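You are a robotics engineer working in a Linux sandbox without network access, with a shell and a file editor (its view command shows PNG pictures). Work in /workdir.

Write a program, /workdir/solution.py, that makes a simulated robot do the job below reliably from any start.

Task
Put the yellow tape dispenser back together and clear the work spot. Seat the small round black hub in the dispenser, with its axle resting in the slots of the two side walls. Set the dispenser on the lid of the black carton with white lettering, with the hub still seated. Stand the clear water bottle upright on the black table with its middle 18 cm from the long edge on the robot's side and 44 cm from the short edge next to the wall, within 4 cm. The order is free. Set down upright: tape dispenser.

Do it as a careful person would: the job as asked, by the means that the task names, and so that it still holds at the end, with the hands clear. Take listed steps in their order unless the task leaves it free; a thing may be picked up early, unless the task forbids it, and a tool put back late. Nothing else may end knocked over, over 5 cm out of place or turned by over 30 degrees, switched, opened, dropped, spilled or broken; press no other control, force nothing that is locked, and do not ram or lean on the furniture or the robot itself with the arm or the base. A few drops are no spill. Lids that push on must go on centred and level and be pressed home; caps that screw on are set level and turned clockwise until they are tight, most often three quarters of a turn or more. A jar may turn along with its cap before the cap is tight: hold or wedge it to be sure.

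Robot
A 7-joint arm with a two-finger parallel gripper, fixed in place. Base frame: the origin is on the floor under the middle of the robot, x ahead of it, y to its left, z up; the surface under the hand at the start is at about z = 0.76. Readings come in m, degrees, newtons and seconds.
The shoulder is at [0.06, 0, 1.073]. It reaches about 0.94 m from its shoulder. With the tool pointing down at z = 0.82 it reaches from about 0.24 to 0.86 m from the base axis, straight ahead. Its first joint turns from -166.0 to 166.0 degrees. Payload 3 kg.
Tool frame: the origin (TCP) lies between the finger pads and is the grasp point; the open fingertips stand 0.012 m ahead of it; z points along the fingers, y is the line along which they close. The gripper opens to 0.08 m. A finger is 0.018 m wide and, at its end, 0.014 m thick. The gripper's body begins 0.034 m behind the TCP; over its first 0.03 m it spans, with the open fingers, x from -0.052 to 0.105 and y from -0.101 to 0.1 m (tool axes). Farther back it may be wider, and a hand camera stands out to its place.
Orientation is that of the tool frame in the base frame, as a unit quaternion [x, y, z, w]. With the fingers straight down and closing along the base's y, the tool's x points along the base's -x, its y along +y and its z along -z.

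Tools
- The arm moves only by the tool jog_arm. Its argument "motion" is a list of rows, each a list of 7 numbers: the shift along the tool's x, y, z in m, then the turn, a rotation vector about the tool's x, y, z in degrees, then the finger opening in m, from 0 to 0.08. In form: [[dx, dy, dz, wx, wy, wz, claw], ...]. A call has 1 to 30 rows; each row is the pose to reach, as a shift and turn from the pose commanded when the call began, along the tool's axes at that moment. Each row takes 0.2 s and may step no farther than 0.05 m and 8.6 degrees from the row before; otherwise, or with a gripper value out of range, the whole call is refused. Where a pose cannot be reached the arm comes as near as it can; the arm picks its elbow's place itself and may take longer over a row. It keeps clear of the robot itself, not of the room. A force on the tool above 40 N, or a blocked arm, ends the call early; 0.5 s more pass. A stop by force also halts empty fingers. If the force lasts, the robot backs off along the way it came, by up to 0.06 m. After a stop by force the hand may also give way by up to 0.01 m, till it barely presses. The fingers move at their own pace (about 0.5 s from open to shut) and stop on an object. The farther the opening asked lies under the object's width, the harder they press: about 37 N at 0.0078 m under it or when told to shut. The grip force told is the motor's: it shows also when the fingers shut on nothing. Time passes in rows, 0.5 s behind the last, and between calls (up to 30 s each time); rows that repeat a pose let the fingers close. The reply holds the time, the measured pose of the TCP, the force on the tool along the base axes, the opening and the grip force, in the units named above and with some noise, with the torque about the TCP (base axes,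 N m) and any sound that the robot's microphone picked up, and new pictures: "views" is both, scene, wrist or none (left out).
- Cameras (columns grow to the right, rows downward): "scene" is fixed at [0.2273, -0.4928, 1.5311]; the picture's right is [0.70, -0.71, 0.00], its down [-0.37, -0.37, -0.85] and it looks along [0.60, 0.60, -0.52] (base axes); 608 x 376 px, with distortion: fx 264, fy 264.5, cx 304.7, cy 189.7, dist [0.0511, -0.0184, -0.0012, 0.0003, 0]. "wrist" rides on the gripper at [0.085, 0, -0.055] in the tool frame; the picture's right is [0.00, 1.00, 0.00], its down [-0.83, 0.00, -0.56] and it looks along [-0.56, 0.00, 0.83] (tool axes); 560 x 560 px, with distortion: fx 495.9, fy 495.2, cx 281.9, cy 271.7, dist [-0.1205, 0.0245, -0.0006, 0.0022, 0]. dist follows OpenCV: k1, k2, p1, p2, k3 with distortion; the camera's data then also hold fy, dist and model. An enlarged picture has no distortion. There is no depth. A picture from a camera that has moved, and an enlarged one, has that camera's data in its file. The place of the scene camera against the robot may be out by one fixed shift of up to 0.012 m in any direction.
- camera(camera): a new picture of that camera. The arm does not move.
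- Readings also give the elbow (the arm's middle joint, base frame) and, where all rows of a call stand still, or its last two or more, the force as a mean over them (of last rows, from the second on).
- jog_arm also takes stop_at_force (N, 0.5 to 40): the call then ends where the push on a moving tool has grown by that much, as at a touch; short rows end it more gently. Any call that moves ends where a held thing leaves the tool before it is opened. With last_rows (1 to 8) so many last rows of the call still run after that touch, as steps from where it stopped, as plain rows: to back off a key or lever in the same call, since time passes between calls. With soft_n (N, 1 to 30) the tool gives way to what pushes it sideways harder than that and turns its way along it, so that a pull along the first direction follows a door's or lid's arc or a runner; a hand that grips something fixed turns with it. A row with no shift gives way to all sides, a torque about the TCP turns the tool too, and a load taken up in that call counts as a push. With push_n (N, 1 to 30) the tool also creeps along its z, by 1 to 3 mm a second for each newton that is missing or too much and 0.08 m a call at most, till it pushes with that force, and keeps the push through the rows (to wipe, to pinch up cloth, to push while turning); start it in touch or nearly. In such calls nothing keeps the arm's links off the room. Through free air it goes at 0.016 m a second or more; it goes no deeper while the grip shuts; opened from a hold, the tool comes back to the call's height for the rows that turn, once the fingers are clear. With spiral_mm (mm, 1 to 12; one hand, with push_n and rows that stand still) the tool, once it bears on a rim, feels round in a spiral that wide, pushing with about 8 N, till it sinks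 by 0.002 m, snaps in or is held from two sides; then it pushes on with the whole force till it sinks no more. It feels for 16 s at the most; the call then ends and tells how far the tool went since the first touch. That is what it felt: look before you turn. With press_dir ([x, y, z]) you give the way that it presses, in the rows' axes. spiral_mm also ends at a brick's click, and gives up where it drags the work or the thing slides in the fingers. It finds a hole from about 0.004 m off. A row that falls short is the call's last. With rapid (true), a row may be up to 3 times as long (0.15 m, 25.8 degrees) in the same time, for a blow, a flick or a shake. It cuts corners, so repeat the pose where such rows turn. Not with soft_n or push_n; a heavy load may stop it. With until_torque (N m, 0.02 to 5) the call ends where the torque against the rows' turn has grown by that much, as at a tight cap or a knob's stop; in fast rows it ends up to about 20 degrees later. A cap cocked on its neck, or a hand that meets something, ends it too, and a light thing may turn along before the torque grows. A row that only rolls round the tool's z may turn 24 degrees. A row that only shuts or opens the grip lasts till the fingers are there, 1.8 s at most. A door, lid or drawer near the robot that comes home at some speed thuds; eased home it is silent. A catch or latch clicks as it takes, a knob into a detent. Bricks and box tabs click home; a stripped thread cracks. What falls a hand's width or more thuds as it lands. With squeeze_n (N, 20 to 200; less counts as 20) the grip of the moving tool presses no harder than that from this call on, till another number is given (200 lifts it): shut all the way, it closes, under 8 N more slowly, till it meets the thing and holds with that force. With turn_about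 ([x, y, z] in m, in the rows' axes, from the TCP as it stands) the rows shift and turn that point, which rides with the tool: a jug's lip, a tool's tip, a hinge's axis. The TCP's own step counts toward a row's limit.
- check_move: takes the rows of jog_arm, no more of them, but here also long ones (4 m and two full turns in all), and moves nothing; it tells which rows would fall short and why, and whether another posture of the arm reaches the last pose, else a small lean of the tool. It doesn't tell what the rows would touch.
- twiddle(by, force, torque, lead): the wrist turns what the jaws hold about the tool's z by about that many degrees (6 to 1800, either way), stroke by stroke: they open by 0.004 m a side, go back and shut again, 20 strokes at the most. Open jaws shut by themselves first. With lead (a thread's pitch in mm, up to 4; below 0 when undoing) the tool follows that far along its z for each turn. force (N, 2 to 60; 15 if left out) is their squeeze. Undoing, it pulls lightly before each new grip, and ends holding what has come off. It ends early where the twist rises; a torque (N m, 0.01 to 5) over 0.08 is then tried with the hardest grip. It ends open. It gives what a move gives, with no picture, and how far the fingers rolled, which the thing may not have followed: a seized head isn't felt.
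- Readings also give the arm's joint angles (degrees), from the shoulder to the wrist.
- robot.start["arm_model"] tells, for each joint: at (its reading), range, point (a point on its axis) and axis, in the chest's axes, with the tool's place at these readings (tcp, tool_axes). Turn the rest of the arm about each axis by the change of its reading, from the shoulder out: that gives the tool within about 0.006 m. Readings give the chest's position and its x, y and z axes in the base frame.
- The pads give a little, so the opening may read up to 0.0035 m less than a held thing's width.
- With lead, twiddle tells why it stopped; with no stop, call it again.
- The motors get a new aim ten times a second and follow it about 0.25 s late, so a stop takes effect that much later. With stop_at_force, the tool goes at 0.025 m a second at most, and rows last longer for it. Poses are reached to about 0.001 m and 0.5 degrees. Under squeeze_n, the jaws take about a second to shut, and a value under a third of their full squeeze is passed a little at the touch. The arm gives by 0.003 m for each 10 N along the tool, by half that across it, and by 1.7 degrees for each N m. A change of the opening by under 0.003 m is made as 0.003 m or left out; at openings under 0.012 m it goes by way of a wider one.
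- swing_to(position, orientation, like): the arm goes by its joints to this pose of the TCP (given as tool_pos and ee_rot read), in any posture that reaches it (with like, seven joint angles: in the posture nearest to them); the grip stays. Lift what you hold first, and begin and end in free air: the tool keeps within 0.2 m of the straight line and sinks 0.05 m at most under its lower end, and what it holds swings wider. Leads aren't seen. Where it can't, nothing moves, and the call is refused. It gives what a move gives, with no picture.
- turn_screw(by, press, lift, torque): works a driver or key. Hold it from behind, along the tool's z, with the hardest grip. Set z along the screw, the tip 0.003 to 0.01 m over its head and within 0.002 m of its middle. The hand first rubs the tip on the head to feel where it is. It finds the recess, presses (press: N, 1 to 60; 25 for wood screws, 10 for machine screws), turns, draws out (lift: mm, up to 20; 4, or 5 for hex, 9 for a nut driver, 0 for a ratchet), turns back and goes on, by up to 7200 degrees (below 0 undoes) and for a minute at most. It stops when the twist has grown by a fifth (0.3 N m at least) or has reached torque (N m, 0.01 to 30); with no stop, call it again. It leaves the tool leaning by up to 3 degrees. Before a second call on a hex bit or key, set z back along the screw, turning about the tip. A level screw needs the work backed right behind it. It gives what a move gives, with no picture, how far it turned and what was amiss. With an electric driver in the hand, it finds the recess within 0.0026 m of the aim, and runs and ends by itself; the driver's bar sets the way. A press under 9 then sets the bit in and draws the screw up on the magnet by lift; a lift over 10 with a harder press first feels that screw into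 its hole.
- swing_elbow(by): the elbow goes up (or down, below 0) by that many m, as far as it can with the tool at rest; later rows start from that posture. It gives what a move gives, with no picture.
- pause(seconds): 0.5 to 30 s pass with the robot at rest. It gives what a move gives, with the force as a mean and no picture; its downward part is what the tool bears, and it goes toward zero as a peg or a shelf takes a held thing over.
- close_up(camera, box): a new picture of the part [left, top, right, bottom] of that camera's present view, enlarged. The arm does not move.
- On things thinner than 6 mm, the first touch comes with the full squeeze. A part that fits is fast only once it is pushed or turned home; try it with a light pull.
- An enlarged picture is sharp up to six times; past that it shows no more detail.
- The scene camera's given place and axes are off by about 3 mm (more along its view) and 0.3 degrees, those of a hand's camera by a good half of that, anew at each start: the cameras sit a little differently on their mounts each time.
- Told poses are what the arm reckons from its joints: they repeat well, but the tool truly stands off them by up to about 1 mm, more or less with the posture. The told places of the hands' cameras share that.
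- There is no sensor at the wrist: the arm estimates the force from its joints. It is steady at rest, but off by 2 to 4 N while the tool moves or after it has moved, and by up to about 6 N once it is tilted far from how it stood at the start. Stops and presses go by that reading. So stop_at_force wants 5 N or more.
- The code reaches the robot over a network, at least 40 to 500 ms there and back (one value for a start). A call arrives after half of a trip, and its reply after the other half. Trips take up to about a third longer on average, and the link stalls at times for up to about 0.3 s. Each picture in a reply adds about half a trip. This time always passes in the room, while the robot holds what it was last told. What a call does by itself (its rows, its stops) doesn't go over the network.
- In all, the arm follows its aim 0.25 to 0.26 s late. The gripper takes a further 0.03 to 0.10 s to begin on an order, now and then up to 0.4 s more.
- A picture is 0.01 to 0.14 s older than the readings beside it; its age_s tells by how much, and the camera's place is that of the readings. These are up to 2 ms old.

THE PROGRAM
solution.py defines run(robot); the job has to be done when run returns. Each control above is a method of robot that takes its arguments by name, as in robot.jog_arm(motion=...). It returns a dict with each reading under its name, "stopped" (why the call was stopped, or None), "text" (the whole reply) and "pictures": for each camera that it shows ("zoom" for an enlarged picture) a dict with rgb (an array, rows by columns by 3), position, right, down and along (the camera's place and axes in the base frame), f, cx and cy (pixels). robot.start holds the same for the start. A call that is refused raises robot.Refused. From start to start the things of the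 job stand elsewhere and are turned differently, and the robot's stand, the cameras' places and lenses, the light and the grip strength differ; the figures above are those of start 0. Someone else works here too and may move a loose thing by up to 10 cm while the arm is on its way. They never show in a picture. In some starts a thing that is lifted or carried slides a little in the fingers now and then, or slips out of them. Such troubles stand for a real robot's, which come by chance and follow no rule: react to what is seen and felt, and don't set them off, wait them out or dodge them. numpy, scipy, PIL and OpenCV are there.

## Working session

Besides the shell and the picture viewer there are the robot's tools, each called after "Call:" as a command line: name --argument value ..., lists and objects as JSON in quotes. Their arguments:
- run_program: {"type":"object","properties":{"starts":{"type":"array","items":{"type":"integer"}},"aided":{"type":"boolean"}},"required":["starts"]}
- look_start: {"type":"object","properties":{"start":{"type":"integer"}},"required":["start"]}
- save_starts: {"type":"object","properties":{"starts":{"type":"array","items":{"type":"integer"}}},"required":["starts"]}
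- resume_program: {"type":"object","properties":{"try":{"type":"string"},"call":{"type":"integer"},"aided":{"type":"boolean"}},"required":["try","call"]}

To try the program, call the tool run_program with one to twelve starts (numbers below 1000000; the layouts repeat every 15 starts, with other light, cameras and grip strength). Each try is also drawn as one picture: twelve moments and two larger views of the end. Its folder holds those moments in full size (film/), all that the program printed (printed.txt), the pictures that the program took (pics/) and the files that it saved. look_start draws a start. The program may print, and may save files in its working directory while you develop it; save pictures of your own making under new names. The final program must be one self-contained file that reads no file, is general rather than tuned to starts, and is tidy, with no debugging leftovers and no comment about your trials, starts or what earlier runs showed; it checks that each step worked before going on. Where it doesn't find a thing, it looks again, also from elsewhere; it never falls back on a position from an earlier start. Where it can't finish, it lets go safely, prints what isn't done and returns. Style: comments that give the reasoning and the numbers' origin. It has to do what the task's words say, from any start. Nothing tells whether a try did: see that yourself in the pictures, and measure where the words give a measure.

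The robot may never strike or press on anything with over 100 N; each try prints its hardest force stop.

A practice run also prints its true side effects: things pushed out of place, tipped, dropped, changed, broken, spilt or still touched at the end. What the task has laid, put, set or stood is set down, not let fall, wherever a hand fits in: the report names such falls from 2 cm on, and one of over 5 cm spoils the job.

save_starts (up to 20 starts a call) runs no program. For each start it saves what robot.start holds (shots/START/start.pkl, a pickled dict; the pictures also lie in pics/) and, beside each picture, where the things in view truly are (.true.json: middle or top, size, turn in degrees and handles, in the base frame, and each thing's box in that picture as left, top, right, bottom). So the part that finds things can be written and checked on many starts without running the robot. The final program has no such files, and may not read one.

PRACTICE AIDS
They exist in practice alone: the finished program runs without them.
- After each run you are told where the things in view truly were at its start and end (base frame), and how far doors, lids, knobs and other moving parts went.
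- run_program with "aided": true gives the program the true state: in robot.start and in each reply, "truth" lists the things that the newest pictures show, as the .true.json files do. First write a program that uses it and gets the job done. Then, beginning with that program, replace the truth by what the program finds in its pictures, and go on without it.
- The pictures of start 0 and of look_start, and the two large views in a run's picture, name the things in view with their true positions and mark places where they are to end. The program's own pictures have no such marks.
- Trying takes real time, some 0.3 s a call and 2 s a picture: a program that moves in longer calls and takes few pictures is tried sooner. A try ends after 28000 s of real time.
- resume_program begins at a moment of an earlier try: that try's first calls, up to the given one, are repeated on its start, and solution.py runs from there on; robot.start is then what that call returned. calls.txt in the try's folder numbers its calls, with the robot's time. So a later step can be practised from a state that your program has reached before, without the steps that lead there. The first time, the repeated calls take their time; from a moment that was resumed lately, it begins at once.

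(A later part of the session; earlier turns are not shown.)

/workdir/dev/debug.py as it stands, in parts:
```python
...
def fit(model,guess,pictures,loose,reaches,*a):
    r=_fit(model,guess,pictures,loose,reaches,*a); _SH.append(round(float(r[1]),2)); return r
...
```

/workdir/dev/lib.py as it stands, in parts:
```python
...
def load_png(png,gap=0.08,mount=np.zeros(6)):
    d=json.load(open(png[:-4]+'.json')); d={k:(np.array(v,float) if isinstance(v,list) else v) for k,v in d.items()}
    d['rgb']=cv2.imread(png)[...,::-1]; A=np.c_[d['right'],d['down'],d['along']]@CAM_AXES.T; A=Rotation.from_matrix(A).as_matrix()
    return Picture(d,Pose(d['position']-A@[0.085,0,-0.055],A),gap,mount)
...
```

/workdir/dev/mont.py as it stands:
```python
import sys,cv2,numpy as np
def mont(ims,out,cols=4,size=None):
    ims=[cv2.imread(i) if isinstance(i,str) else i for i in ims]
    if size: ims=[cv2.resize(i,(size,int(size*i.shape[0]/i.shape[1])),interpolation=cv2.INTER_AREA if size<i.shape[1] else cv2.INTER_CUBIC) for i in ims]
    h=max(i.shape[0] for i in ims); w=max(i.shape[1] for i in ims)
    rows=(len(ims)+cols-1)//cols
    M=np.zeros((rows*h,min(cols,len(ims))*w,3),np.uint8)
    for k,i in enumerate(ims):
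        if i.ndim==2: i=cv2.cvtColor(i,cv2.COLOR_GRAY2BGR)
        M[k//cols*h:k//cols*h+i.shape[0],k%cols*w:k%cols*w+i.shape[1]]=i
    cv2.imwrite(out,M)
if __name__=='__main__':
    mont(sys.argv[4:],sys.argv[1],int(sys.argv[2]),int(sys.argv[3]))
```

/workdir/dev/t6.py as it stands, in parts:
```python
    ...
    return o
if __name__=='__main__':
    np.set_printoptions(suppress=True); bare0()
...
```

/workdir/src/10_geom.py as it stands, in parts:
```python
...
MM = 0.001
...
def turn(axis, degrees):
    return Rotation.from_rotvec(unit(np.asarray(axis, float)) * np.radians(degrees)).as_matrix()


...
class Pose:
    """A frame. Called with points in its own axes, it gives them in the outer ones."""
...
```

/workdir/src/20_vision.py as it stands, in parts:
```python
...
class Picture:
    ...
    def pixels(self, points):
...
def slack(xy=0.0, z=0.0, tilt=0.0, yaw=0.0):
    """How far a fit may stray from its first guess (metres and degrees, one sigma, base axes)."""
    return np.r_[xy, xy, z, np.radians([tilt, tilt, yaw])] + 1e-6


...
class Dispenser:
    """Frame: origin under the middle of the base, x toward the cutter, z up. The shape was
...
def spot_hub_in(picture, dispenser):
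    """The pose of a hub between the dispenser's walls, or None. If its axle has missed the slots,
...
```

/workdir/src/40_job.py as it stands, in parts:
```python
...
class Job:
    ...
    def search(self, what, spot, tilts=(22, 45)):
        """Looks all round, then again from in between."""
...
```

```bash
cd /workdir; for s in 65 66 67; do echo == $s; cut -c1-190 runs/040_start$s/log.txt | sed -n '/> take_hub/,$p' | grep -v -E "refit|recover None"; done
```

```text
== 65
[  72.0 #40] > take_hub
[  93.1 #55]   feel False  | q[-28  31  14 128  65  47  42] gap 0.0801 F[ 1.6  0.5 -3.4] z 0.7849 shares[0.96, 0.96]
[  93.1 #55]   approach [564.8 -14.4 781. ] az-0.7 zt13.2@30  
[  96.5 #57]   clasp None  | q[-28  31  14 128  65  47  42] gap 0.0738 F[ 1.5  0.5 -3.4] z 0.7848
[  98.7 #58]   take_hub None  
[  98.7 #58] > seat_hub
[ 103.8 #61]   hub_in_hand [-0.6  0.4  5.7] az89.8 zt121.6@-0   shares[0.99, 0.99, 0.99]
[ 107.1 #63]   hub_in_hand [0.4 0.8 6.8] az90.1 zt118.3@0   shares[0.98, 0.98, 0.98]
[ 107.1 #63]   aim_at_slots [881.7  55.5 837.8] az164.5 zt151.7@-16 | true [0.876, 0.024, 0.811] -16.0 0  shares[0.93]
[ 120.8 #71]    stopped: stopped in row 21: the force on the tool changed by as much as was asked; the commanded pose now lies on the r [2.0, 3.8, 3.2] 0.0738
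[ 122.1 #72]   feel True  | q[  7  57  -4  74 -18  24  36] gap 0.0738 F[2.1 4.  2.6] z 0.8388
[ 126.5 #75]   seat_hub None  
[ 130.7 #78]   find_dispenser [875.6  23.1 759.7] az-106.0 zt0.0@-153 | true [0.876, 0.024, 0.811] -16.0 0  shares[0.42, 0.87, 0.11, 0.13, 0.27]
[ 134.0 #80]   find_hub_in_dispenser [-34.3   1.3  73.6] az-89.4 zt89.5@91 | true [0.885, 0.055, 0.833] -106.0 90  shares[0.83, 1.0]
[ 138.4 #83]   find_lid [ 719.4  596.4 1034.8] az-0.2 zt0.0@136 | true [0.719, 0.598, 1.034] 90.0 None  shares[0.89, 0.3, 0.54, 0.9, 0.89, 0.9]
[ 138.4 #83] > bring_to_lid
[ 157.9 #94]   feel False  | q[-4 72  5 42 16 62 95] gap 0.0777 F[0.1 2.  0.6] z 0.8125
[ 157.9 #94]   approach [875.4  23.2 760. ] az-106.0 zt0.0@-98  
[ 161.4 #96]   clasp None  | q[-4 72  5 43 16 62 95] gap 0.0669 F[-1.5  1.3  0.7] z 0.8125
[ 189.7 #113]    stopped: stopped in row 16: the force on the tool changed by as much as was asked; the commanded pose now lies on the r [1.8, 3.0, -6.3] 0.0669
[ 191.0 #114]   feel True  | q[  18   51   43   55  -42   62 -123] gap 0.0669 F[ 1.4  2.7 -7.1] z 1.0927
[ 193.0 #115]    (moved tape hub [0.742 0.524 1.112] -> [0.742 0.54  1.107] 180.0 89 )
[ 195.8 #117]   bring_to_lid None  
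[ 201.6 #120]   find_dispenser [ 708.8  540.  1033.8] az-180.0 zt0.0@-157 | true [0.709, 0.541, 1.085] -90.0 0  shares[0.84, 0.44, 0.08, 0.21, 0.2]
[ 209.6 #124]   find_hub_in_dispenser None | true [0.742, 0.541, 1.107] -180.0 90  shares[0.85, 0.37, 0.68, 0.08]
[ 428.1 #231] !! SETBACK the hub is not to be seen shares[0.32, 0.25, 0.29, 0.3, 0.31, 0.36]
[ 428.1 #231] > recover
[ 435.9 #234]   find_dispenser [ 708.7  539.9 1034. ] az-179.9 zt0.0@-164 | true [0.709, 0.541, 1.085] -90.0 0  shares[0.84, 0.42, 0.31, 0.12, 0.15]
[ 445.6 #239]   find_hub_in_dispenser None | true [0.742, 0.541, 1.107] -180.0 90  shares[0.83, 0.55, 0.85, 0.25]
[ 703.8 #367] !! SETBACK the hub is not to be seen shares[0.31, 0.31, 0.33, 0.3, 0.29, 0.25]
[ 703.8 #367] > recover
[ 711.4 #370]   find_dispenser [ 708.4  540.  1034. ] az180.0 zt0.0@-139 | true [0.709, 0.541, 1.085] -90.0 0  shares[0.84, 0.38, 0.04, 0.07]
[ 714.7 #372]   find_hub_in_dispenser [-33.2  -0.1  73.9] az-90.3 zt89.2@89 | true [0.742, 0.541, 1.107] -180.0 90  shares[0.8, 0.66]
[ 717.8 #374]   find_bottle [722.5 410.3 991.9] az0.0 zt0.0@-5 | true [0.722, 0.411, 0.878] 38.0 0  shares[1.0, 0.06, 0.0, 0.0]
[ 717.8 #374] > move_bottle
[ 740.5 #389]   feel False  | q[ 19  40  10  79  33  50 -83] gap 0.0786 F[ 1.9  1.1 -1.9] z 0.9892
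[ 740.5 #389]   approach [721.4 410.6 991.3] az-0.1 zt0.0@-63  
[ 745.4 #391]   clasp None  | q[ 19  39  10  80  33  49 -83] gap 0.0303 F[ 2.2  1.4 -1.6] z 0.9888
[ 759.9 #400]    stopped: stopped in row 13: the force on the tool changed by as much as was asked; the commanded pose now lies on the r [1.5, -0.1, -1.4] 0.0303
[ 761.2 #401]   feel True  | q[  16  -16   11  151   52   50 -116] gap 0.0303 F[ 1.9 -0.5 -2.5] z 0.9892
[ 766.1 #404]   move_bottle None  
[ 772.1 #407]   find_bottle [400.8 254.3 992. ] az-0.0 zt0.0@125 | true [0.4, 0.255, 0.878] 54.0 0  shares[1.0]
[ 772.1 #407] end mount [0.14 0.39 0.84] [-0.06 -0.14  0.03] goal [0.4   0.254 0.76 ]
== 66
[ 314.9 #171] > take_hub
[ 340.7 #187]   feel False  | q[-17  27  -2 132 140  29  13] gap 0.0789 F[-0.9  0.6  0.9] z 0.7867 shares[0.92, 0.95]
[ 340.7 #187]   approach [ 565.4 -164.6  781.3] az-1.3 zt12.7@31  
[ 344.4 #189]   clasp None  | q[-17  27  -2 132 140  29  13] gap 0.0736 F[-0.8  0.5  0.9] z 0.7866
[ 346.8 #190]   take_hub None  
[ 346.8 #190] > seat_hub
[ 357.2 #194]   hub_in_hand [-1.9 -0.4  7.7] az90.0 zt118.4@0   shares[0.97, 0.97, 0.97]
[ 360.7 #196]   hub_in_hand [-2.  -0.2  7.3] az90.0 zt118.7@0   shares[0.97, 0.97, 0.97]
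[ 360.7 #196]   aim_at_slots [ 557.1 -394.7  838. ] az-127.9 zt151.3@52 | true [0.534, -0.37, 0.811] -128.0 0  shares[0.93]
[ 371.4 #201]    stopped: stopped in row 21: the force on the tool changed by as much as was asked; the commanded pose now lies on the r [2.4, 3.3, 3.0] 0.0736
[ 372.7 #202]   feel True  | q[ -53   36   10  104   32   48 -120] gap 0.0736 F[4.6 2.1 3.6] z 0.8401
[ 377.6 #205]   seat_hub None  
[ 383.6 #208]   find_dispenser [ 532.7 -370.5  760.2] az141.3 zt0.0@172 | true [0.533, -0.372, 0.811] -129.0 0  shares[0.98, 0.98, 0.61, 0.61]
[ 388.2 #210]   find_hub_in_dispenser [-33.4   0.1  73.9] az90.0 zt90.4@90 | true [0.559, -0.393, 0.833] -38.0 90  shares[0.85, 1.0]
[ 396.2 #213]   find_lid [ 718.7  446.7 1033.3] az-0.1 zt0.0@126 | true [0.719, 0.448, 1.034] 90.0 None  shares[0.71, 0.33, 0.64, 0.86, 0.86, 0.86]
[ 396.2 #213] > bring_to_lid
[ 422.4 #228]   feel False  | q[ -38   29    0  128   -1    7 -179] gap 0.0775 F[ 0.4  0.  -0.1] z 0.8119
[ 422.4 #228]   approach [ 532.7 -370.5  760.4] az141.3 zt0.0@-174  
[ 426.0 #230]   clasp None  | q[ -38   29    0  128   -1    7 -179] gap 0.0672 F[-2.8  2.8  7. ] z 0.8118
[ 427.5 #231]    sunk 23.7 z [ 0.526 -0.366  0.843]
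[ 427.5 #231] !! SETBACK the dispenser slides in the fingers
[ 427.5 #231] > recover
[ 429.0 #232]    stopped: stopped in row 3: the held thing left the tool; the commanded pose is now the measured one [0.8, -0.1, -0.2] 0.0
[ 429.0 #232] !! SETBACK what was held has slipped out of the fingers
[ 429.0 #232] > recover
[ 442.2 #238]   find_dispenser [ 533.7 -371.3  759.5] az139.5 zt0.0@4 | true [0.534, -0.373, 0.811] -130.0 0  shares[0.98, 0.98, 0.39, 0.2]
[ 453.8 #243]   find_hub_in_dispenser None | true [0.559, -0.395, 0.833] -41.0 90  shares[0.83, 0.53, 0.86, 0.6]
[ 671.2 #343] !! SETBACK the hub is not to be seen shares[0.17, 0.11, 0.18, 0.12, 0.12, 0.13]
[ 671.2 #343] > recover
[ 678.8 #346]   find_dispenser [ 533.8 -372.2  760.1] az139.4 zt0.0@-17 | true [0.534, -0.373, 0.811] -130.0 0  shares[0.49, 0.96, 0.35, 0.96, 0.12]
[ 684.1 #349]   find_hub_in_dispenser [-34.5   1.6  75.3] az89.3 zt90.6@89 | true [0.559, -0.395, 0.833] -41.0 90  shares[0.83, 0.98]
[ 691.1 #352]   find_lid [ 719.9  446.8 1033.1] az-0.1 zt0.0@91 | true [0.719, 0.448, 1.034] 90.0 None  shares[0.99, 0.99, 0.99, 0.99, 0.99, 0.05]
[ 691.1 #352] > bring_to_lid
[ 713.8 #365]   feel False  | q[ -38   29   -1  128   -2    7 -175] gap 0.08 F[ 1.4 -0.7  0.8] z 0.8112
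[ 713.8 #365]   approach [ 533.8 -372.2  760.4] az139.5 zt0.0@-170  
[ 717.5 #367]   clasp None  | q[ -38   29    0  128   -2    7 -176] gap 0.0674 F[-0.9 -0.5 -0.2] z 0.8111
[ 721.1 #369]    stopped: stopped in row 4: the held thing left the tool; the commanded pose is now the measured one [0.9, 0.0, -0.8] 0.0
[ 721.1 #369] !! SETBACK what was held has slipped out of the fingers
[ 721.1 #369] > recover
[ 735.1 #375]   find_dispenser [ 539.3 -344.6  759.7] az145.4 zt0.0@-68 | true [0.539, -0.346, 0.811] -125.0 0  shares[0.46, 0.91, 0.91, 0.12, 0.24]
[ 745.8 #380]   find_hub_in_dispenser None | true [0.566, -0.366, 0.833] -34.0 90  shares[0.86, 0.58, 0.88, 0.35]
[1024.9 #510] !! SETBACK the hub is not to be seen shares[0.22, 0.19, 0.18, 0.14, 0.13, 0.14]
[1024.9 #510] > recover
[1031.4 #513]   find_dispenser [ 538.4 -344.8  759.8] az145.3 zt0.0@-168 | true [0.539, -0.346, 0.811] -125.0 0  shares[0.95, 0.6, 0.95]
[1043.4 #518]   find_hub_in_dispenser [-34.6  -0.3  72.5] az-89.7 zt89.8@91 | true [0.566, -0.366, 0.833] -34.0 90  shares[0.84, 0.4, 0.86, 0.94]
[1051.4 #521]   find_lid [ 718.8  446.8 1033. ] az-0.1 zt0.0@116 | true [0.719, 0.448, 1.034] 90.0 None  shares[0.75, 0.27, 0.46, 0.86, 0.86, 0.85]
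[1051.4 #521] > bring_to_lid
[1079.1 #537]   feel False  | q[ -36   28    0  130    3    6 -184] gap 0.08 F[ 0.8 -0.6  0.6] z 0.8117
[1079.1 #537]   approach [ 538.5 -344.7  760.2] az145.4 zt0.0@-174  
[1082.8 #539]   clasp None  | q[ -36   28    0  130    3    6 -184] gap 0.0672 F[ 0.  -0.4  1.3] z 0.8117
[1090.4 #543]    sunk 3.7 z [ 0.583 -0.108  1.002]
[1107.5 #552]    stopped: stopped in row 12: the force on the tool changed by as much as was asked; the commanded pose now lies on the r [-0.1, 1.0, -4.8] 0.0637
[1110.9 #554]    stopped: stopped in row 6: the force on the tool changed by as much as was asked; the commanded pose now lies on the ro [-0.1, 1.4, -3.9] 0.0637
[1112.2 #555]   feel True  | q[  22   42   24   60  -28   70 -134] gap 0.0637 F[-1.1 -0.3 -4.4] z 1.0968
[1117.8 #558]   bring_to_lid None  
[1124.3 #561]   find_dispenser [ 719.8  446.7 1033.7] az179.8 zt0.0@22 | true [0.72, 0.447, 1.085] -90.0 0  shares[0.86, 0.42, 0.14, 0.12, 0.09]
[1127.8 #563]   find_hub_in_dispenser [-34.7  -1.5  73.8] az90.3 zt90.3@91 | true [0.754, 0.447, 1.107] 1.0 90  shares[0.85, 0.92]
[1131.2 #565]   find_bottle [721.9 260.8 991.9] az-0.0 zt0.0@167 | true [0.722, 0.261, 0.878] 38.0 0  shares[1.0, 0.02]
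[1131.2 #565] > move_bottle
[1154.5 #579]   feel False  | q[   6   35   10   85   33   65 -106] gap 0.0798 F[2.1 0.1 2.5] z 0.9898
[1154.5 #579]   approach [721.8 263.  991.8] az-0.2 zt0.0@-94  
[1159.6 #581]   clasp None  | q[   6   35   10   85   33   65 -106] gap 0.0311 F[2.1 0.2 2.6] z 0.9898
[1161.3 #582]    stopped: stopped in row 3: the held thing left the tool; the commanded pose is now the measured one [1.1, 0.8, 1.9] 0.0179
[1161.3 #582] !! SETBACK what was held has slipped out of the fingers
[1161.3 #582] > recover
[1170.8 #587]   find_bottle [721.6 261.  992. ] az0.0 zt0.0@164 | true [0.721, 0.261, 0.878] 37.0 0  shares[1.0]
[1170.8 #587] > move_bottle
[1195.5 #602]   feel False  | q[ 8 30  9 94 37 53 83] gap 0.0798 F[2.1 0.1 2.1] z 0.9888
[1195.5 #602]   approach [721.8 260.9 991.5] az-0.0 zt0.0@-83  
[1200.6 #604]   clasp None  | q[ 8 30  9 94 37 53 83] gap 0.0304 F[2.  0.1 2.2] z 0.9888
[1216.1 #613]    stopped: stopped in row 12: the force on the tool changed by as much as was asked; the commanded pose now lies on the r [1.5, 1.4, 3.7] 0.0304
[1217.5 #614]   feel True  | q[  0 -21   4 155  41  62  52] gap 0.0304 F[1.5 1.5 2.8] z 0.9890
[1223.5 #617]   move_bottle None  
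[1227.5 #619]   find_bottle [403.1 109.2 992. ] az-0.0 zt0.0@145 | true [0.403, 0.109, 0.878] 53.0 0  shares[1.0, 0.02]
[1233.1 #622]   find_dispenser [ 719.6  446.3 1034. ] az179.9 zt0.0@-0 | true [0.72, 0.447, 1.085] -90.0 0  shares[0.84, 0.45, 0.12, 0.25, 0.15]
[1237.6 #624]   find_hub_in_dispenser [-34.5   1.4  75.2] az90.0 zt90.6@90 | true [0.754, 0.447, 1.107] 1.0 90  shares[0.84, 0.93]
[1245.4 #628]   find_bottle [403.3 109.1 992. ] az-0.0 zt0.0@142 | true [0.403, 0.109, 0.878] 53.0 0  shares[1.0, 0.02]
[1245.4 #628] end mount [-0.07 -2.26 -2.48] [-0.08  0.5  -0.08] goal [0.404 0.108 0.76 ]
== 67
[ 143.1 #84] > take_hub
[ 164.5 #99]   feel False  | q[  10   31   -3  128 -109   44  -38] gap 0.0794 F[1.  0.6 3. ] z 0.7853 shares[0.92, 0.95]
[ 164.5 #99]   approach [614.7 -15.1 781.2] az-0.6 zt12.9@31  
[ 167.9 #101]   clasp None  | q[  10   31   -3  128 -108   44  -39] gap 0.0737 F[ 2.8 -0.2  3.1] z 0.7854
[ 170.1 #102]   take_hub None  
[ 170.1 #102] > seat_hub
[ 176.7 #106]   hub_in_hand [-4.6  0.2  8.5] az90.0 zt121.0@-0   shares[0.97, 0.97, 0.97]
[ 179.8 #108]   hub_in_hand [-4.2  0.2  8.4] az89.9 zt120.8@-0   shares[0.98, 0.98, 0.83]
[ 179.8 #108]   aim_at_slots [ 643.9 -244.9  837.6] az-112.4 zt149.2@68 | true [0.617, -0.225, 0.811] -112.0 0  shares[0.93]
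[ 189.0 #113]    stopped: stopped in row 19: the force on the tool changed by as much as was asked; the commanded pose now lies on the r [2.6, -1.9, 1.0] 0.0737
[ 191.4 #115]    stopped: stopped in row 3: the force on the tool changed by as much as was asked; the commanded pose now lies on the ro [1.3, -2.1, 1.5] 0.0737
[ 192.6 #116]   feel True  | q[ -38   36   10  104   33   50 -120] gap 0.0737 F[ 0.6 -2.7  2.1] z 0.8471
[ 203.0 #125]    stopped: stopped in row 8: the force on the tool changed by as much as was asked; the commanded pose now lies on the ro [3.5, -0.6, 1.9] 0.0737
[ 205.5 #127]    stopped: stopped in row 3: the force on the tool changed by as much as was asked; the commanded pose now lies on the ro [4.3, -0.2, 2.5] 0.0737
[ 207.9 #129]    stopped: stopped in row 3: the force on the tool changed by as much as was asked; the commanded pose now lies on the ro [4.1, -0.1, 2.3] 0.0737
[ 209.1 #130]   feel True  | q[ -38   36   10  104   33   50 -121] gap 0.0737 F[ 5.2 -0.2  2.6] z 0.8463
[ 219.1 #139]    stopped: stopped in row 6: the force on the tool changed by as much as was asked; the commanded pose now lies on the ro [4.7, -2.2, 1.0] 0.0737
[ 221.6 #141]    stopped: stopped in row 3: the force on the tool changed by as much as was asked; the commanded pose now lies on the ro [4.3, -2.1, 1.3] 0.0737
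[ 222.8 #142]   feel True  | q[ -38   35   11  104   33   50 -121] gap 0.0737 F[ 4.8 -2.7  0.7] z 0.8526
[ 233.0 #151]    stopped: stopped in row 7: the force on the tool changed by as much as was asked; the commanded pose now lies on the ro [3.1, -2.7, -0.9] 0.0737
[ 235.6 #153]    stopped: stopped in row 3: the force on the tool changed by as much as was asked; the commanded pose now lies on the ro [5.1, -3.8, -0.4] 0.0737
[ 236.8 #154]   feel True  | q[ -39   35   11  104   33   50 -121] gap 0.0737 F[ 5.1 -3.7 -0.2] z 0.8471
[ 246.6 #163]    stopped: stopped in row 5: the force on the tool changed by as much as was asked; the commanded pose now lies on the ro [1.0, 0.2, 0.7] 0.0737
[ 249.1 #165]    stopped: stopped in row 3: the force on the tool changed by as much as was asked; the commanded pose now lies on the ro [1.3, 0.0, 0.5] 0.0737
[ 250.3 #166]   feel True  | q[ -39   35   11  104   32   51 -120] gap 0.0737 F[-1.8  0.5  1.2] z 0.8524
[ 255.8 #170]   hub_in_hand [-4.4  0.4  8.6] az90.0 zt118.8@-0   shares[0.98, 0.98, 0.98]
[ 258.8 #172]   hub_in_hand [-4.4  0.   8.5] az90.2 zt119.0@0   shares[0.97, 0.97, 0.97]
[ 258.8 #172]   aim_at_slots [ 643.7 -245.9  838. ] az-112.7 zt151.0@67 | true [0.617, -0.226, 0.811] -113.0 0  shares[0.93]
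[ 270.8 #180]    stopped: stopped in row 18: the force on the tool changed by as much as was asked; the commanded pose now lies on the r [2.4, 1.3, -0.7] 0.0737
[ 273.4 #182]    stopped: stopped in row 4: the force on the tool changed by as much as was asked; the commanded pose now lies on the ro [3.3, 1.4, 0.4] 0.0737
[ 275.9 #184]    stopped: stopped in row 3: the force on the tool changed by as much as was asked; the commanded pose now lies on the ro [3.2, 0.1, -0.5] 0.0737
[ 277.1 #185]   feel True  | q[ -38   35   10  104   31   49 -119] gap 0.0737 F[ 4.1  1.2 -0.3] z 0.8456
[ 286.6 #193]    stopped: stopped in row 8: the force on the tool changed by as much as was asked; the commanded pose now lies on the ro [2.3, 1.5, -1.7] 0.0737
[ 289.1 #195]    stopped: stopped in row 3: the force on the tool changed by as much as was asked; the commanded pose now lies on the ro [3.3, 0.8, -1.3] 0.0737
[ 291.5 #197]    stopped: stopped in row 3: the force on the tool changed by as much as was asked; the commanded pose now lies on the ro [2.0, 0.2, -0.2] 0.0737
[ 292.7 #198]   feel True  | q[ -38   35   11  105   31   49 -119] gap 0.0737 F[ 4.4  0.1 -1.8] z 0.8463
[ 299.8 #204]    stopped: stopped in row 6: the force on the tool changed by as much as was asked; the commanded pose now lies on the ro [2.1, -3.8, 1.0] 0.0737
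[ 302.4 #206]    stopped: stopped in row 3: the force on the tool changed by as much as was asked; the commanded pose now lies on the ro [2.8, -4.3, 0.9] 0.0737
[ 303.6 #207]   feel True  | q[ -38   34   11  105   30   49 -118] gap 0.0737 F[ 2.9 -5.3  1.4] z 0.8536
[ 308.3 #211]    stopped: stopped in row 6: the force on the tool changed by as much as was asked; the commanded pose now lies on the ro [1.2, -4.0, -0.2] 0.0737
[ 310.8 #213]    stopped: stopped in row 3: the force on the tool changed by as much as was asked; the commanded pose now lies on the ro [1.4, -3.7, -0.9] 0.0737
[ 312.0 #214]   feel True  | q[ -39   34   11  106   30   49 -119] gap 0.0737 F[ 1.5 -3.7 -1.6] z 0.8533
[ 322.1 #223]    stopped: stopped in row 7: the force on the tool changed by as much as was asked; the commanded pose now lies on the ro [2.2, -1.7, -0.8] 0.0737
[ 324.4 #225]    stopped: stopped in row 2: the force on the tool changed by as much as was asked; the commanded pose now lies on the ro [-0.4, 0.5, 1.5] 0.0737
[ 325.6 #226]   feel True  | q[ -39   36   11  104   30   49 -119] gap 0.0737 F[0.  0.4 1.1] z 0.8481
[ 328.4 #228] !! SETBACK the hub does not go down into the slots
[ 328.4 #228] > recover
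[ 341.0 #235]    stopped: stopped in row 11: the force on the tool changed by as much as was asked; the commanded pose now lies on the r [1.6, -0.6, 2.5] 0.0737
[ 342.2 #236]   feel True  | q[   4   30    3  129 -109   47  -40] gap 0.0737 F[ 2.3 -0.6  1.6] z 0.7903
[ 351.0 #242]   find_dispenser [ 616.7 -225.8  759.7] az157.5 zt0.0@-92 | true [0.617, -0.226, 0.811] -112.0 0  shares[0.97, 0.97, 0.21, 0.42, 0.07]
[ 361.4 #247]   find_hub_in_dispenser None | true [0.619, -0.019, 0.781] 103.0 13  shares[0.94, 0.0, 0.95, 0.33]
[ 365.2 #249]   find_hub [617.9 -19.6 781.1] az1.8 zt12.5@125 | true [0.619, -0.019, 0.781] 103.0 13  shares[0.96, 0.97, 0.97]
[ 365.2 #249] > take_hub
[ 386.2 #265]   feel False  | q[-12  51   3  85  17  86  24] gap 0.0775 F[ 2.  -3.2 -1.3] z 0.7865 shares[0.94, 0.94]
[ 386.2 #265]   approach [618.2 -19.6 781.6] az1.9 zt13.1@127  
[ 389.5 #267]   clasp None  | q[-12  51   3  85  17  86  24] gap 0.0737 F[ 1.9 -3.2 -1.3] z 0.7865
[ 391.6 #268]   take_hub None  
[ 391.6 #268] > seat_hub
[ 399.0 #272]   hub_in_hand [-1.3  0.1  5.9] az90.1 zt121.8@0   shares[0.97, 0.97, 0.97]
[ 402.1 #274]   hub_in_hand [-1.4 -0.1  5.6] az90.2 zt122.0@0   shares[0.98, 0.98, 0.98]
[ 402.1 #274]   aim_at_slots [ 645.9 -242.2  836.9] az-112.4 zt148.0@68 | true [0.617, -0.226, 0.811] -112.0 0  shares[0.93]
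[ 409.7 #277]    stopped: stopped in row 21: the force on the tool changed by as much as was asked; the commanded pose now lies on the r [4.0, -0.9, -1.1] 0.0737
[ 410.9 #278]   feel True  | q[ -39   37   11  104   34   49 -122] gap 0.0737 F[ 5.  -0.2 -0.4] z 0.8391
[ 414.8 #281]   seat_hub None  
[ 418.8 #283]   find_dispenser [ 616.2 -227.5  759.8] az156.5 zt0.0@-97 | true [0.617, -0.227, 0.811] -113.0 0  shares[0.98, 0.45, 0.97, 0.35, 0.09]
[ 422.7 #285]   find_hub_in_dispenser [-32.3   1.4  75.5] az90.3 zt90.4@91 | true [0.647, -0.24, 0.833] 157.0 90  shares[0.85, 0.96]
[ 429.3 #288]   find_lid [ 768.1  595.9 1035.3] az-0.1 zt0.0@8 | true [0.769, 0.598, 1.034] 90.0 None  shares[0.09, 0.23, 0.98, 0.98, 0.98, 0.98]
[ 429.3 #288] > bring_to_lid
[ 452.4 #304]   feel False  | q[ -22   30   -2  131  -10   -4 -169] gap 0.0775 F[ 0.3 -1.6  0.9] z 0.8188
[ 452.4 #304]   approach [ 616.2 -227.5  760.4] az156.4 zt0.0@-120  
[ 455.7 #306]   clasp None  | q[ -21   30   -2  131  -10   -4 -169] gap 0.0654 F[-3.1 -0.9  4.1] z 0.8189
[ 457.0 #307]    sunk 29.7 z [ 0.613 -0.226  0.85 ]
[ 457.0 #307] !! SETBACK the dispenser slides in the fingers
[ 457.0 #307] > recover
[ 458.5 #308] !! SETBACK what was held has slipped out of the fingers
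[ 458.5 #308] > recover
[ 461.1 #309]    (moved tape hub [ 0.647 -0.242  0.891] -> [ 0.647 -0.241  0.833] 156.0 90 )
[ 469.6 #314]   find_dispenser [ 615.9 -227.9  760.1] az156.3 zt0.0@-34 | true [0.617, -0.228, 0.811] -114.0 0  shares[0.96, 0.21, 0.96, 0.21, 0.08]
[ 473.3 #316]   find_hub_in_dispenser [-33.4   1.4  75.3] az89.5 zt90.6@89 | true [0.647, -0.241, 0.833] 156.0 90  shares[0.83, 0.98]
[ 479.3 #319]   find_lid [ 768.5  596.2 1034.9] az-0.2 zt0.0@-29 | true [0.769, 0.598, 1.034] 90.0 None  shares[0.99, 0.99, 0.15, 0.02, 0.02, 0.02]
[ 479.3 #319] > bring_to_lid
[ 498.2 #331]   feel False  | q[ -21   30   -2  133   -3  -10 -176] gap 0.0802 F[ 3.7 -3.6 -0.2] z 0.8244
[ 498.2 #331]   approach [ 615.9 -228.1  760.5] az156.3 zt0.0@-94  
[ 501.4 #333]   clasp None  | q[ -21   30   -2  133   -4  -10 -175] gap 0.0635 F[ 1.8 -2.6  0. ] z 0.8243
[ 509.9 #338]    sunk 5.0 z [0.666 0.102 1.085]
[ 524.9 #346]    stopped: stopped in row 15: the force on the tool changed by as much as was asked; the commanded pose now lies on the r [2.7, -0.6, -5.1] 0.0619
[ 526.1 #347]   feel True  | q[  38   47    3   52  -14   53 -132] gap 0.0619 F[ 2.5 -0.8 -5.2] z 1.1093
[ 528.2 #348]    (moved tape hub [0.772 0.525 1.112] -> [0.772 0.539 1.107] 178.0 90 )
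[ 531.0 #350]   bring_to_lid None  
[ 534.7 #352]   find_dispenser [ 738.3  541.  1034.1] az179.1 zt0.0@-11 | true [0.739, 0.541, 1.085] -90.0 0  shares[0.85, 0.48, 0.85, 0.17, 0.26]
[ 537.3 #354]   find_hub_in_dispenser [-33.2  -1.4  73.8] az90.0 zt90.6@90 | true [0.772, 0.541, 1.107] 179.0 90  shares[0.82, 0.76]
[ 540.0 #356]   find_bottle [771.7 410.4 991.8] az-0.0 zt0.0@52 | true [0.772, 0.411, 0.878] 38.0 0  shares[0.96, 0.12, 0.0]
[ 540.0 #356] > move_bottle
[ 559.1 #371]   feel False  | q[ 17  51  13  60  26  57 -78] gap 0.0779 F[ 4.5 -4.2 -0.5] z 0.9903
[ 559.1 #371]   approach [771.8 412.  991.7] az-0.1 zt0.0@-61  
[ 564.1 #373]   clasp None  | q[ 17  51  13  60  26  57 -78] gap 0.0304 F[ 4.4 -4.2 -0.4] z 0.9903
[ 578.0 #382]    stopped: stopped in row 13: the force on the tool changed by as much as was asked; the commanded pose now lies on the r [2.7, -3.3, 0.1] 0.0304
[ 579.1 #383]   feel True  | q[  11  -12   16  148   58   41 -108] gap 0.0304 F[ 2.5 -3.1 -0.5] z 0.9903
[ 584.6 #386]   move_bottle None  
[ 587.8 #388]   find_bottle [450.6 252.1 992.2] az-0.0 zt0.0@103 | true [0.451, 0.251, 0.878] 38.0 0  shares[0.96]
[ 587.8 #388] end mount [-0.87 -1.41 -0.15] [-0.13  0.02 -0.13] goal [0.448 0.254 0.76 ]
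```

```bash
cd /workdir; cut -c1-190 runs/040_start63/log.txt | tail -n +60 | grep -v -E "refit|recover None"; ls -l --time-style=full-iso runs/040*/log.txt | cut -c25-; grep -h find_hub_in_dispenser runs/0{22,34,40}*/log.txt | cut -c15-200 | awk '{$1=""; print}' | sed 's/find_hub_in_dispenser//; s/|.*shares//' | column -c 200
```

```text
[1218.4 #675]   find_dispenser [ 181.5 -588.6  760.9] az101.8 zt0.0@114 | true [0.182, -0.589, 0.811] -168.0 0  shares[0.99, 0.62, 0.99]
[1228.8 #680]   find_hub_in_dispenser None | true [0.189, -0.621, 0.833] -78.0 90  shares[0.84, 0.24, 0.85, 0.38]
[1469.1 #808] !! SETBACK the hub is not to be seen shares[0.19, 0.17, 0.19, 0.29, 0.29, 0.35]
[1469.1 #808] > recover
[1474.5 #811]   find_dispenser [ 181.4 -588.4  760.7] az101.8 zt0.0@-26 | true [0.182, -0.589, 0.811] -168.0 0  shares[0.59, 0.96, 0.4, 0.12]
[1484.7 #816]   find_hub_in_dispenser [-36.7  -0.   77.3] az90.1 zt90.1@90 | true [0.189, -0.621, 0.833] -78.0 90  shares[0.82, 0.29, 0.85, 0.66]
[1484.7 #816] > take_hub
[1489.2 #820] !! SETBACK the hub is no longer where it was shares[0.61]
[1489.2 #820] > recover
[1495.1 #823]   find_dispenser [ 181.9 -588.8  760.7] az101.8 zt0.0@82 | true [0.182, -0.589, 0.811] -168.0 0  shares[0.97, 0.45]
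[1505.2 #828]   find_hub_in_dispenser None | true [0.189, -0.621, 0.833] -78.0 90  shares[0.85, 0.58, 0.83, 0.32]
[1752.1 #960] !! SETBACK the hub is not to be seen shares[0.14, 0.15, 0.15, 0.16, 0.16, 0.18]
[1752.1 #960] > recover
[1757.8 #963]   find_dispenser [ 181.4 -588.7  760.4] az101.8 zt0.0@-20 | true [0.182, -0.589, 0.811] -168.0 0  shares[0.97, 0.97, 0.46, 0.13, 0.1]
[1768.4 #969]   find_hub_in_dispenser None | true [0.189, -0.621, 0.833] -78.0 90  shares[0.87, 0.39, 0.84, 0.46]
[1998.5 #1100] !! SETBACK the hub is not to be seen shares[0.23, 0.19, 0.21, 0.23, 0.23, 0.26]
[1998.5 #1100] > recover
[2003.1 #1103]   find_dispenser [ 182.  -589.1  760.4] az101.8 zt0.0@152 | true [0.182, -0.589, 0.811] -168.0 0  shares[0.97, 0.47, 0.42, 0.13, 0.22]
[2012.3 #1108]   find_hub_in_dispenser None | true [0.189, -0.621, 0.833] -78.0 90  shares[0.84, 0.44, 0.88, 0.36]
[2241.5 #1234] !! SETBACK the hub is not to be seen shares[0.2, 0.24, 0.25, 0.18, 0.15, 0.16]
[2241.5 #1234] > recover
[2247.0 #1237]   find_dispenser [ 181.6 -588.5  761. ] az101.9 zt0.0@94 | true [0.182, -0.589, 0.811] -168.0 0  shares[1.0, 0.62, 0.28]
[2257.3 #1242]   find_hub_in_dispenser None | true [0.189, -0.621, 0.833] -78.0 90  shares[0.85, 0.2, 0.86, 0.57]
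[2500.3 #1374] !! SETBACK the hub is not to be seen shares[0.17, 0.15, 0.18, 0.19, 0.2, 0.2]
[2500.3 #1374] > recover
[2505.4 #1377]   find_bottle [ 765.1 -255.7  991.8] az-0.0 zt0.0@11 | true [0.765, -0.256, 0.878] -7.0 0  shares[1.0, 0.13, 0.0, 0.02]
[2505.4 #1377] > move_bottle
[2526.9 #1393]   feel False  | q[-22  37  -3  80  24  58 100] gap 0.0802 F[1.3 0.7 1.1] z 0.9898
[2526.9 #1393]   approach [ 765.2 -255.   991.5] az0.0 zt0.0@48  
[2531.6 #1395]   clasp None  | q[-22  37  -3  80  24  58 100] gap 0.0304 F[1.3 1.5 1.3] z 0.9897
[2545.0 #1404]    stopped: stopped in row 13: the force on the tool changed by as much as was asked; the commanded pose now lies on the r [1.1, -0.3, 0.7] 0.0304
[2546.1 #1405]   feel True  | q[-24 -19  -5 151  22  54  62] gap 0.0304 F[ 1.  -0.1  0.4] z 0.9897
[2551.2 #1408]   move_bottle None  
[2554.8 #1410]   find_bottle [ 420.6 -145.6  992. ] az0.0 zt0.0@113 | true [0.421, -0.145, 0.878] 23.0 0  shares[1.0]
[2554.8 #1410] end mount [-1.37  0.05 -1.45] [-0.27 -0.3  -0.25] goal [ 0.41924675 -0.14369818  0.76      ]
  5533 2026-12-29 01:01:10.381180651 +0000 runs/040_start51/log.txt
  5717 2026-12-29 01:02:06.673183025 +0000 runs/040_start52/log.txt
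  5416 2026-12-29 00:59:09.437175550 +0000 runs/040_start55/log.txt
 16476 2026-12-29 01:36:52.837271016 +0000 runs/040_start62/log.txt
  8605 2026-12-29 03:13:01.225514317 +0000 runs/040_start63/log.txt
  5639 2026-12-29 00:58:04.897172828 +0000 runs/040_start64/log.txt
  5208 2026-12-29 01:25:33.545242365 +0000 runs/040_start65/log.txt
 13401 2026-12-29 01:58:01.205324514 +0000 runs/040_start66/log.txt
 13883 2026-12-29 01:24:14.429239028 +0000 runs/040_start67/log.txt
  5418 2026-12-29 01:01:57.925182656 +0000 runs/040_start68/log.txt
  5422 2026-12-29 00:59:30.089176421 +0000 runs/040_start69/log.txt
  6446 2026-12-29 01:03:54.825187587 +0000 runs/040_start70/log.txtbash: column: command not found
```

```bash
cd /workdir; grep -h find_hub_in_dispenser runs/0{22,34,40}*/log.txt | sed 's/.*find_hub_in_dispenser//; s/az.*shares//; s/|.*shares//' | paste - - - ; ls runs/040_start63/pics | sed -n '/^11[5-9]\|^12[0-5]/p' | grep png; ls runs/040_start65/pics | sed -n '/^12[0-5]/p' | grep png;  ls runs/040_start66/pics | sed -n '/^24[0-4]\|^37[6-9]\|^380/p' | grep png
```

```text
 [-33.2  -1.3  73.6] [0.85, 0.29, 0.83, 0.81]	 [-36.1   1.5  73.3] [0.83, 0.84]	 [-33.9  -1.7  73. ] [0.85, 0.32, 0.85, 0.95]
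 [-33.7  -1.5  73.9] [0.85, 0.92]	 [-33.   -1.5  73.6] [0.85, 0.92]	 [-34.8  -1.5  72.4] [0.85, 0.5, 0.85, 0.86]
 [-33.4  -1.4  73.9] [0.82, 0.91]	 [-33.6  -1.6  72.8] [0.86, 0.95]	 [-33.4  -1.5  73.8] [0.84, 0.89]
 [-33.3   0.1  73.7] [0.82, 0.18, 0.85, 0.93]	 [-33.3  -1.4  73.8] [0.85, 0.75]	 [-32.2  -0.1  74.3] [0.85, 0.91]
 [-33.3  -1.4  73.8] [0.84, 0.95]	 [-33.3  -1.2  73.5] [0.85, 0.27, 0.83, 0.93]	 [-33.9   0.7  74.1] [0.85, 0.86]
 [-33.1  -1.5  73.6] [0.85, 0.93]	 [-33.3   1.   75.7] [0.85, 0.84]	 [-33.   -1.7  73.8] [0.85, 0.93]
 [-33.1  -0.1  73.8] [0.84, 0.89]	 [-33.5  -1.8  72.8] [0.85, 0.92]	 [-32.9   0.1  74.5] [0.84, 0.63]
 None [0.85, 0.53, 0.86, 0.6]	 None [0.83, 0.3, 0.85, 0.5]	 None [0.85, 0.5, 0.83, 0.29]
 [-36.2  -1.5  88.9] [0.88, 0.44, 0.84, 0.67]	 None [0.84, 0.46, 0.88, 0.4]	 None [0.84, 0.24, 0.85, 0.38]
 [-36.7  -0.   77.3] [0.82, 0.29, 0.85, 0.66]	 None [0.85, 0.58, 0.83, 0.32]	 None [0.87, 0.39, 0.84, 0.46]
 None [0.84, 0.44, 0.88, 0.36]	 None [0.85, 0.2, 0.86, 0.57]	 [-34.   -1.5  73. ] [0.85, 0.94]
 [-33.1  -0.1  73.9] [0.84, 0.88]	 [-34.3   1.3  73.6] [0.83, 1.0]	 None [0.85, 0.37, 0.68, 0.08]
 None [0.83, 0.55, 0.85, 0.25]	 [-33.2  -0.1  73.9] [0.8, 0.66]	 [-33.4   0.1  73.9] [0.85, 1.0]
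 None [0.83, 0.53, 0.86, 0.6]	 [-34.5   1.6  75.3] [0.83, 0.98]	 None [0.86, 0.58, 0.88, 0.35]
 [-34.6  -0.3  72.5] [0.84, 0.4, 0.86, 0.94]	 [-34.7  -1.5  73.8] [0.85, 0.92]	 [-34.5   1.4  75.2] [0.84, 0.93]
 None [0.94, 0.0, 0.95, 0.33]	 [-32.3   1.4  75.5] [0.85, 0.96]	 [-33.4   1.4  75.3] [0.83, 0.98]
 [-33.2  -1.4  73.8] [0.82, 0.76]	 [-34.5  -1.7  72.3] [0.86, 0.91]	 [-31.4   1.   75. ] [0.83, 0.55, 0.83, 0.71]
 [-32.2  -0.   74.2] [0.84, 0.92]	 [-34.6  -1.5  73.6] [0.85, 0.93]	 [-33.1  -1.4  73.6] [0.84, 0.93]
 [-31.8  -0.3  75.3] [0.82, 0.81]		
1154_wrist.png
1158_wrist.png
1162_wrist.png
1165_wrist.png
1168_wrist.png
1171_wrist.png
1174_wrist.png
1176_wrist.png
1179_wrist.png
1182_wrist.png
1184_wrist.png
1186_wrist.png
1189_wrist.png
1191_wrist.png
1194_wrist.png
1196_wrist.png
1199_wrist.png
1203_wrist.png
1205_wrist.png
1207_wrist.png
1209_wrist.png
1212_wrist.png
1214_wrist.png
1216_wrist.png
1219_wrist.png
1224_wrist.png
1226_wrist.png
1228_wrist.png
1230_wrist.png
1232_wrist.png
1237_wrist.png
1239_wrist.png
1241_wrist.png
1244_wrist.png
1246_wrist.png
1248_wrist.png
1250_wrist.png
1252_wrist.png
1255_wrist.png
1257_wrist.png
377_wrist.png
379_wrist.png
```

```bash
cd /workdir; cat > dev/side.py <<'E'
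from lib import *
import re
def arr(s): return np.array([float(x) for x in s.split()])
def dataset(pattern='/workdir/runs/0[2-9][0-9]_start*'):
    out=[]
    for run in sorted(glob.glob(pattern)):
        if not os.path.exists(run+'/log.txt'): continue
        L=open(run+'/log.txt').read(); m=re.search(r'end mount \[(.*?)\] \[(.*?)\]',L)
        if not m or '> survey' not in L: continue
        mount=np.r_[arr(m[1])*1e-3,np.radians(arr(m[2]))]; last=None
        for l in L.splitlines():
            m=re.match(r'\[.*#(\d+)\]\s+find_dispenser \[(.*?)\] az(\S+)',l)
            if m: last=int(m[1]),Pose(arr(m[2])*1e-3,turn(Z,float(m[3])))
            m=re.match(r'\[.*#(\d+)\]\s+find_hub_in_dispenser (.*?)(?:\| true (\[.*?\]) (\S+) (\S+))?\s+shares',l)
            if m and last:
                for n in range(last[0],int(m[1])+1):
                    f=f'{run}/pics/{n:03d}_wrist.png'
                    if os.path.exists(f) and n>last[0]: out.append(dict(png=f,mount=mount,disp=last[1],true=m[3] and np.array(eval(m[3])),said=m[2][:24]))
    return out
def prepared(d):
    p=load_png(d['png'],0.08,d['mount'])
    disp,share,_=fit(Dispenser,d['disp'],[p],slack(xy=0.01,z=MM,yaw=5),(6,4,2,1))
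    return p,disp,share
def crop(p,at,size=260,gain=1.8,im=None):
    u,v=p.pixels(at).round().astype(int); im=cv2.convertScaleAbs(p.rgb[...,::-1],alpha=gain) if im is None else im
    im=cv2.copyMakeBorder(im,size,size,size,size,0); return im[v+size//2:v+size//2+size,u+size//2:u+size//2+size].copy()
if __name__=='__main__':
    D=dataset(); print(len(D)); ims=[]
    for d in D:
        p,disp,share=prepared(d); im=crop(p,disp(Dispenser.SEAT),200); h=spot_hub_in(p,disp)
        tag=d['png'].split('/')[3][:3]+'_'+d['png'].split('/')[3][9:]+'/'+d['png'].split('/')[-1][:-10]
        cv2.putText(im,tag,(2,12),0,0.45,(0,255,0) if h else (0,0,255),1); ims.append((h is None,im))
    bad=[i for b,i in ims if b]; good=[i for b,i in ims if not b]; print(len(bad),len(good))
    sel=bad[:36]+good[:12]; sel+=[sel[0]*0]*(-len(sel)%8)
    cv2.imwrite('/tmp/side.png',np.vstack([np.hstack(sel[k:k+8]) for k in range(0,len(sel),8)]))
E
cd dev; ls ../runs/040_start66/pics | grep -E "^(23[6-9]|24[0-4])_.*png"; time OMP_NUM_THREADS=1 python3 side.py
```

```text
38Traceback (most recent call last):
  File "/workdir/dev/side.py", line 32, in <module>
    cv2.putText(im,tag,(2,12),0,0.45,(0,255,0) if h else (0,0,255),1); ims.append((h is None,im))
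    ~~~~~~~~~~~^^^^^^^^^^^^^^^^^^^^^^^^^^^^^^^^^^^^^^^^^^^^^^^^^^^^^^
cv2.error: OpenCV(4.12.0) :-1: error: (-5:Bad argument) in function 'putText'
> Overload resolution failed:
>  - Layout of the output array img is incompatible with cv::Mat
>  - Expected Ptr<cv::UMat> for argument 'img'


real	0m0.791s
user	0m0.569s
sys	0m0.095s
```

```bash
cd /workdir; wc -l src/*.py; cat src/10_geom.py
```

```text
   90 src/10_geom.py
  497 src/20_vision.py
  295 src/30_arm.py
  690 src/40_job.py
 1572 total
from functools import partial
from itertools import product

import cv2
import numpy as np
from scipy.ndimage import map_coordinates
from scipy.spatial.transform import Rotation

MM = 0.001
X, Y, Z = np.eye(3)
TABLE_Z = 0.76          # height of the surface, as given with the robot
TABLE_WIDTH = 0.77      # measured, as are the sizes of the things below
BOTTLE_GOAL = (0.18, 0.44)  # from the near long edge and from the short edge at the wall


class Setback(Exception):
    """A step did not work; the job looks at the scene anew and goes on from what it finds."""


# ---------------------------------------------------------------- geometry

def unit(v):
    return v / (np.linalg.norm(v, axis=-1, keepdims=True) + 1e-12)


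def turn(axis, degrees):
    return Rotation.from_rotvec(unit(np.asarray(axis, float)) * np.radians(degrees)).as_matrix()


def heading(degrees):
    return turn(Z, degrees)[:, 0]


def bearing(v):
    return np.degrees(np.arctan2(v[1], v[0]))


def angle(a, b):
    return np.degrees(np.arccos(np.clip(unit(a) @ unit(b), -1, 1)))


def axes_from(z, x):
    """Right-handed axes with this z, and with x as near to the given one as it can be."""
    z = unit(z)
    x = unit(x - (x @ z) * z)
    return np.c_[x, np.cross(z, x), z]


def grid(*ranges):
    return np.stack(np.meshgrid(*ranges, indexing="ij"), -1).astype(float)


def ring(count):
    a = np.linspace(0, 2 * np.pi, count, endpoint=False)
    return np.c_[np.cos(a), np.sin(a), 0 * a]


class Pose:
    """A frame. Called with points in its own axes, it gives them in the outer ones."""

    def __init__(self, at, axes=np.eye(3)):
        self.at, self.axes = np.array(at, float), axes
        self.x, self.y, self.z = axes.T

    def __call__(self, points):
        return np.asarray(points) @ self.axes.T + self.at

    def __matmul__(self, inner):
        return Pose(self(inner.at), self.axes @ inner.axes)

    def local(self, points):
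        return (points - self.at) @ self.axes

    def inverse(self):
        return Pose(-self.at @ self.axes, self.axes.T)

    def shifted(self, shift):
        return Pose(self.at + shift, self.axes)

    def twisted(self, twist):
        """Shifted by twist[:3], and turned about its own origin by the vector twist[3:]."""
        return Pose(self.at + twist[:3], Rotation.from_rotvec(twist[3:]).as_matrix() @ self.axes)

    def twist_to(self, other):
        return np.r_[other.at - self.at, Rotation.from_matrix(other.axes @ self.axes.T).as_rotvec()]

    def near(self, other, metres, degrees):
        twist = self.twist_to(other)
        return np.linalg.norm(twist[:3]) < metres and np.degrees(np.linalg.norm(twist[3:])) < degrees
```

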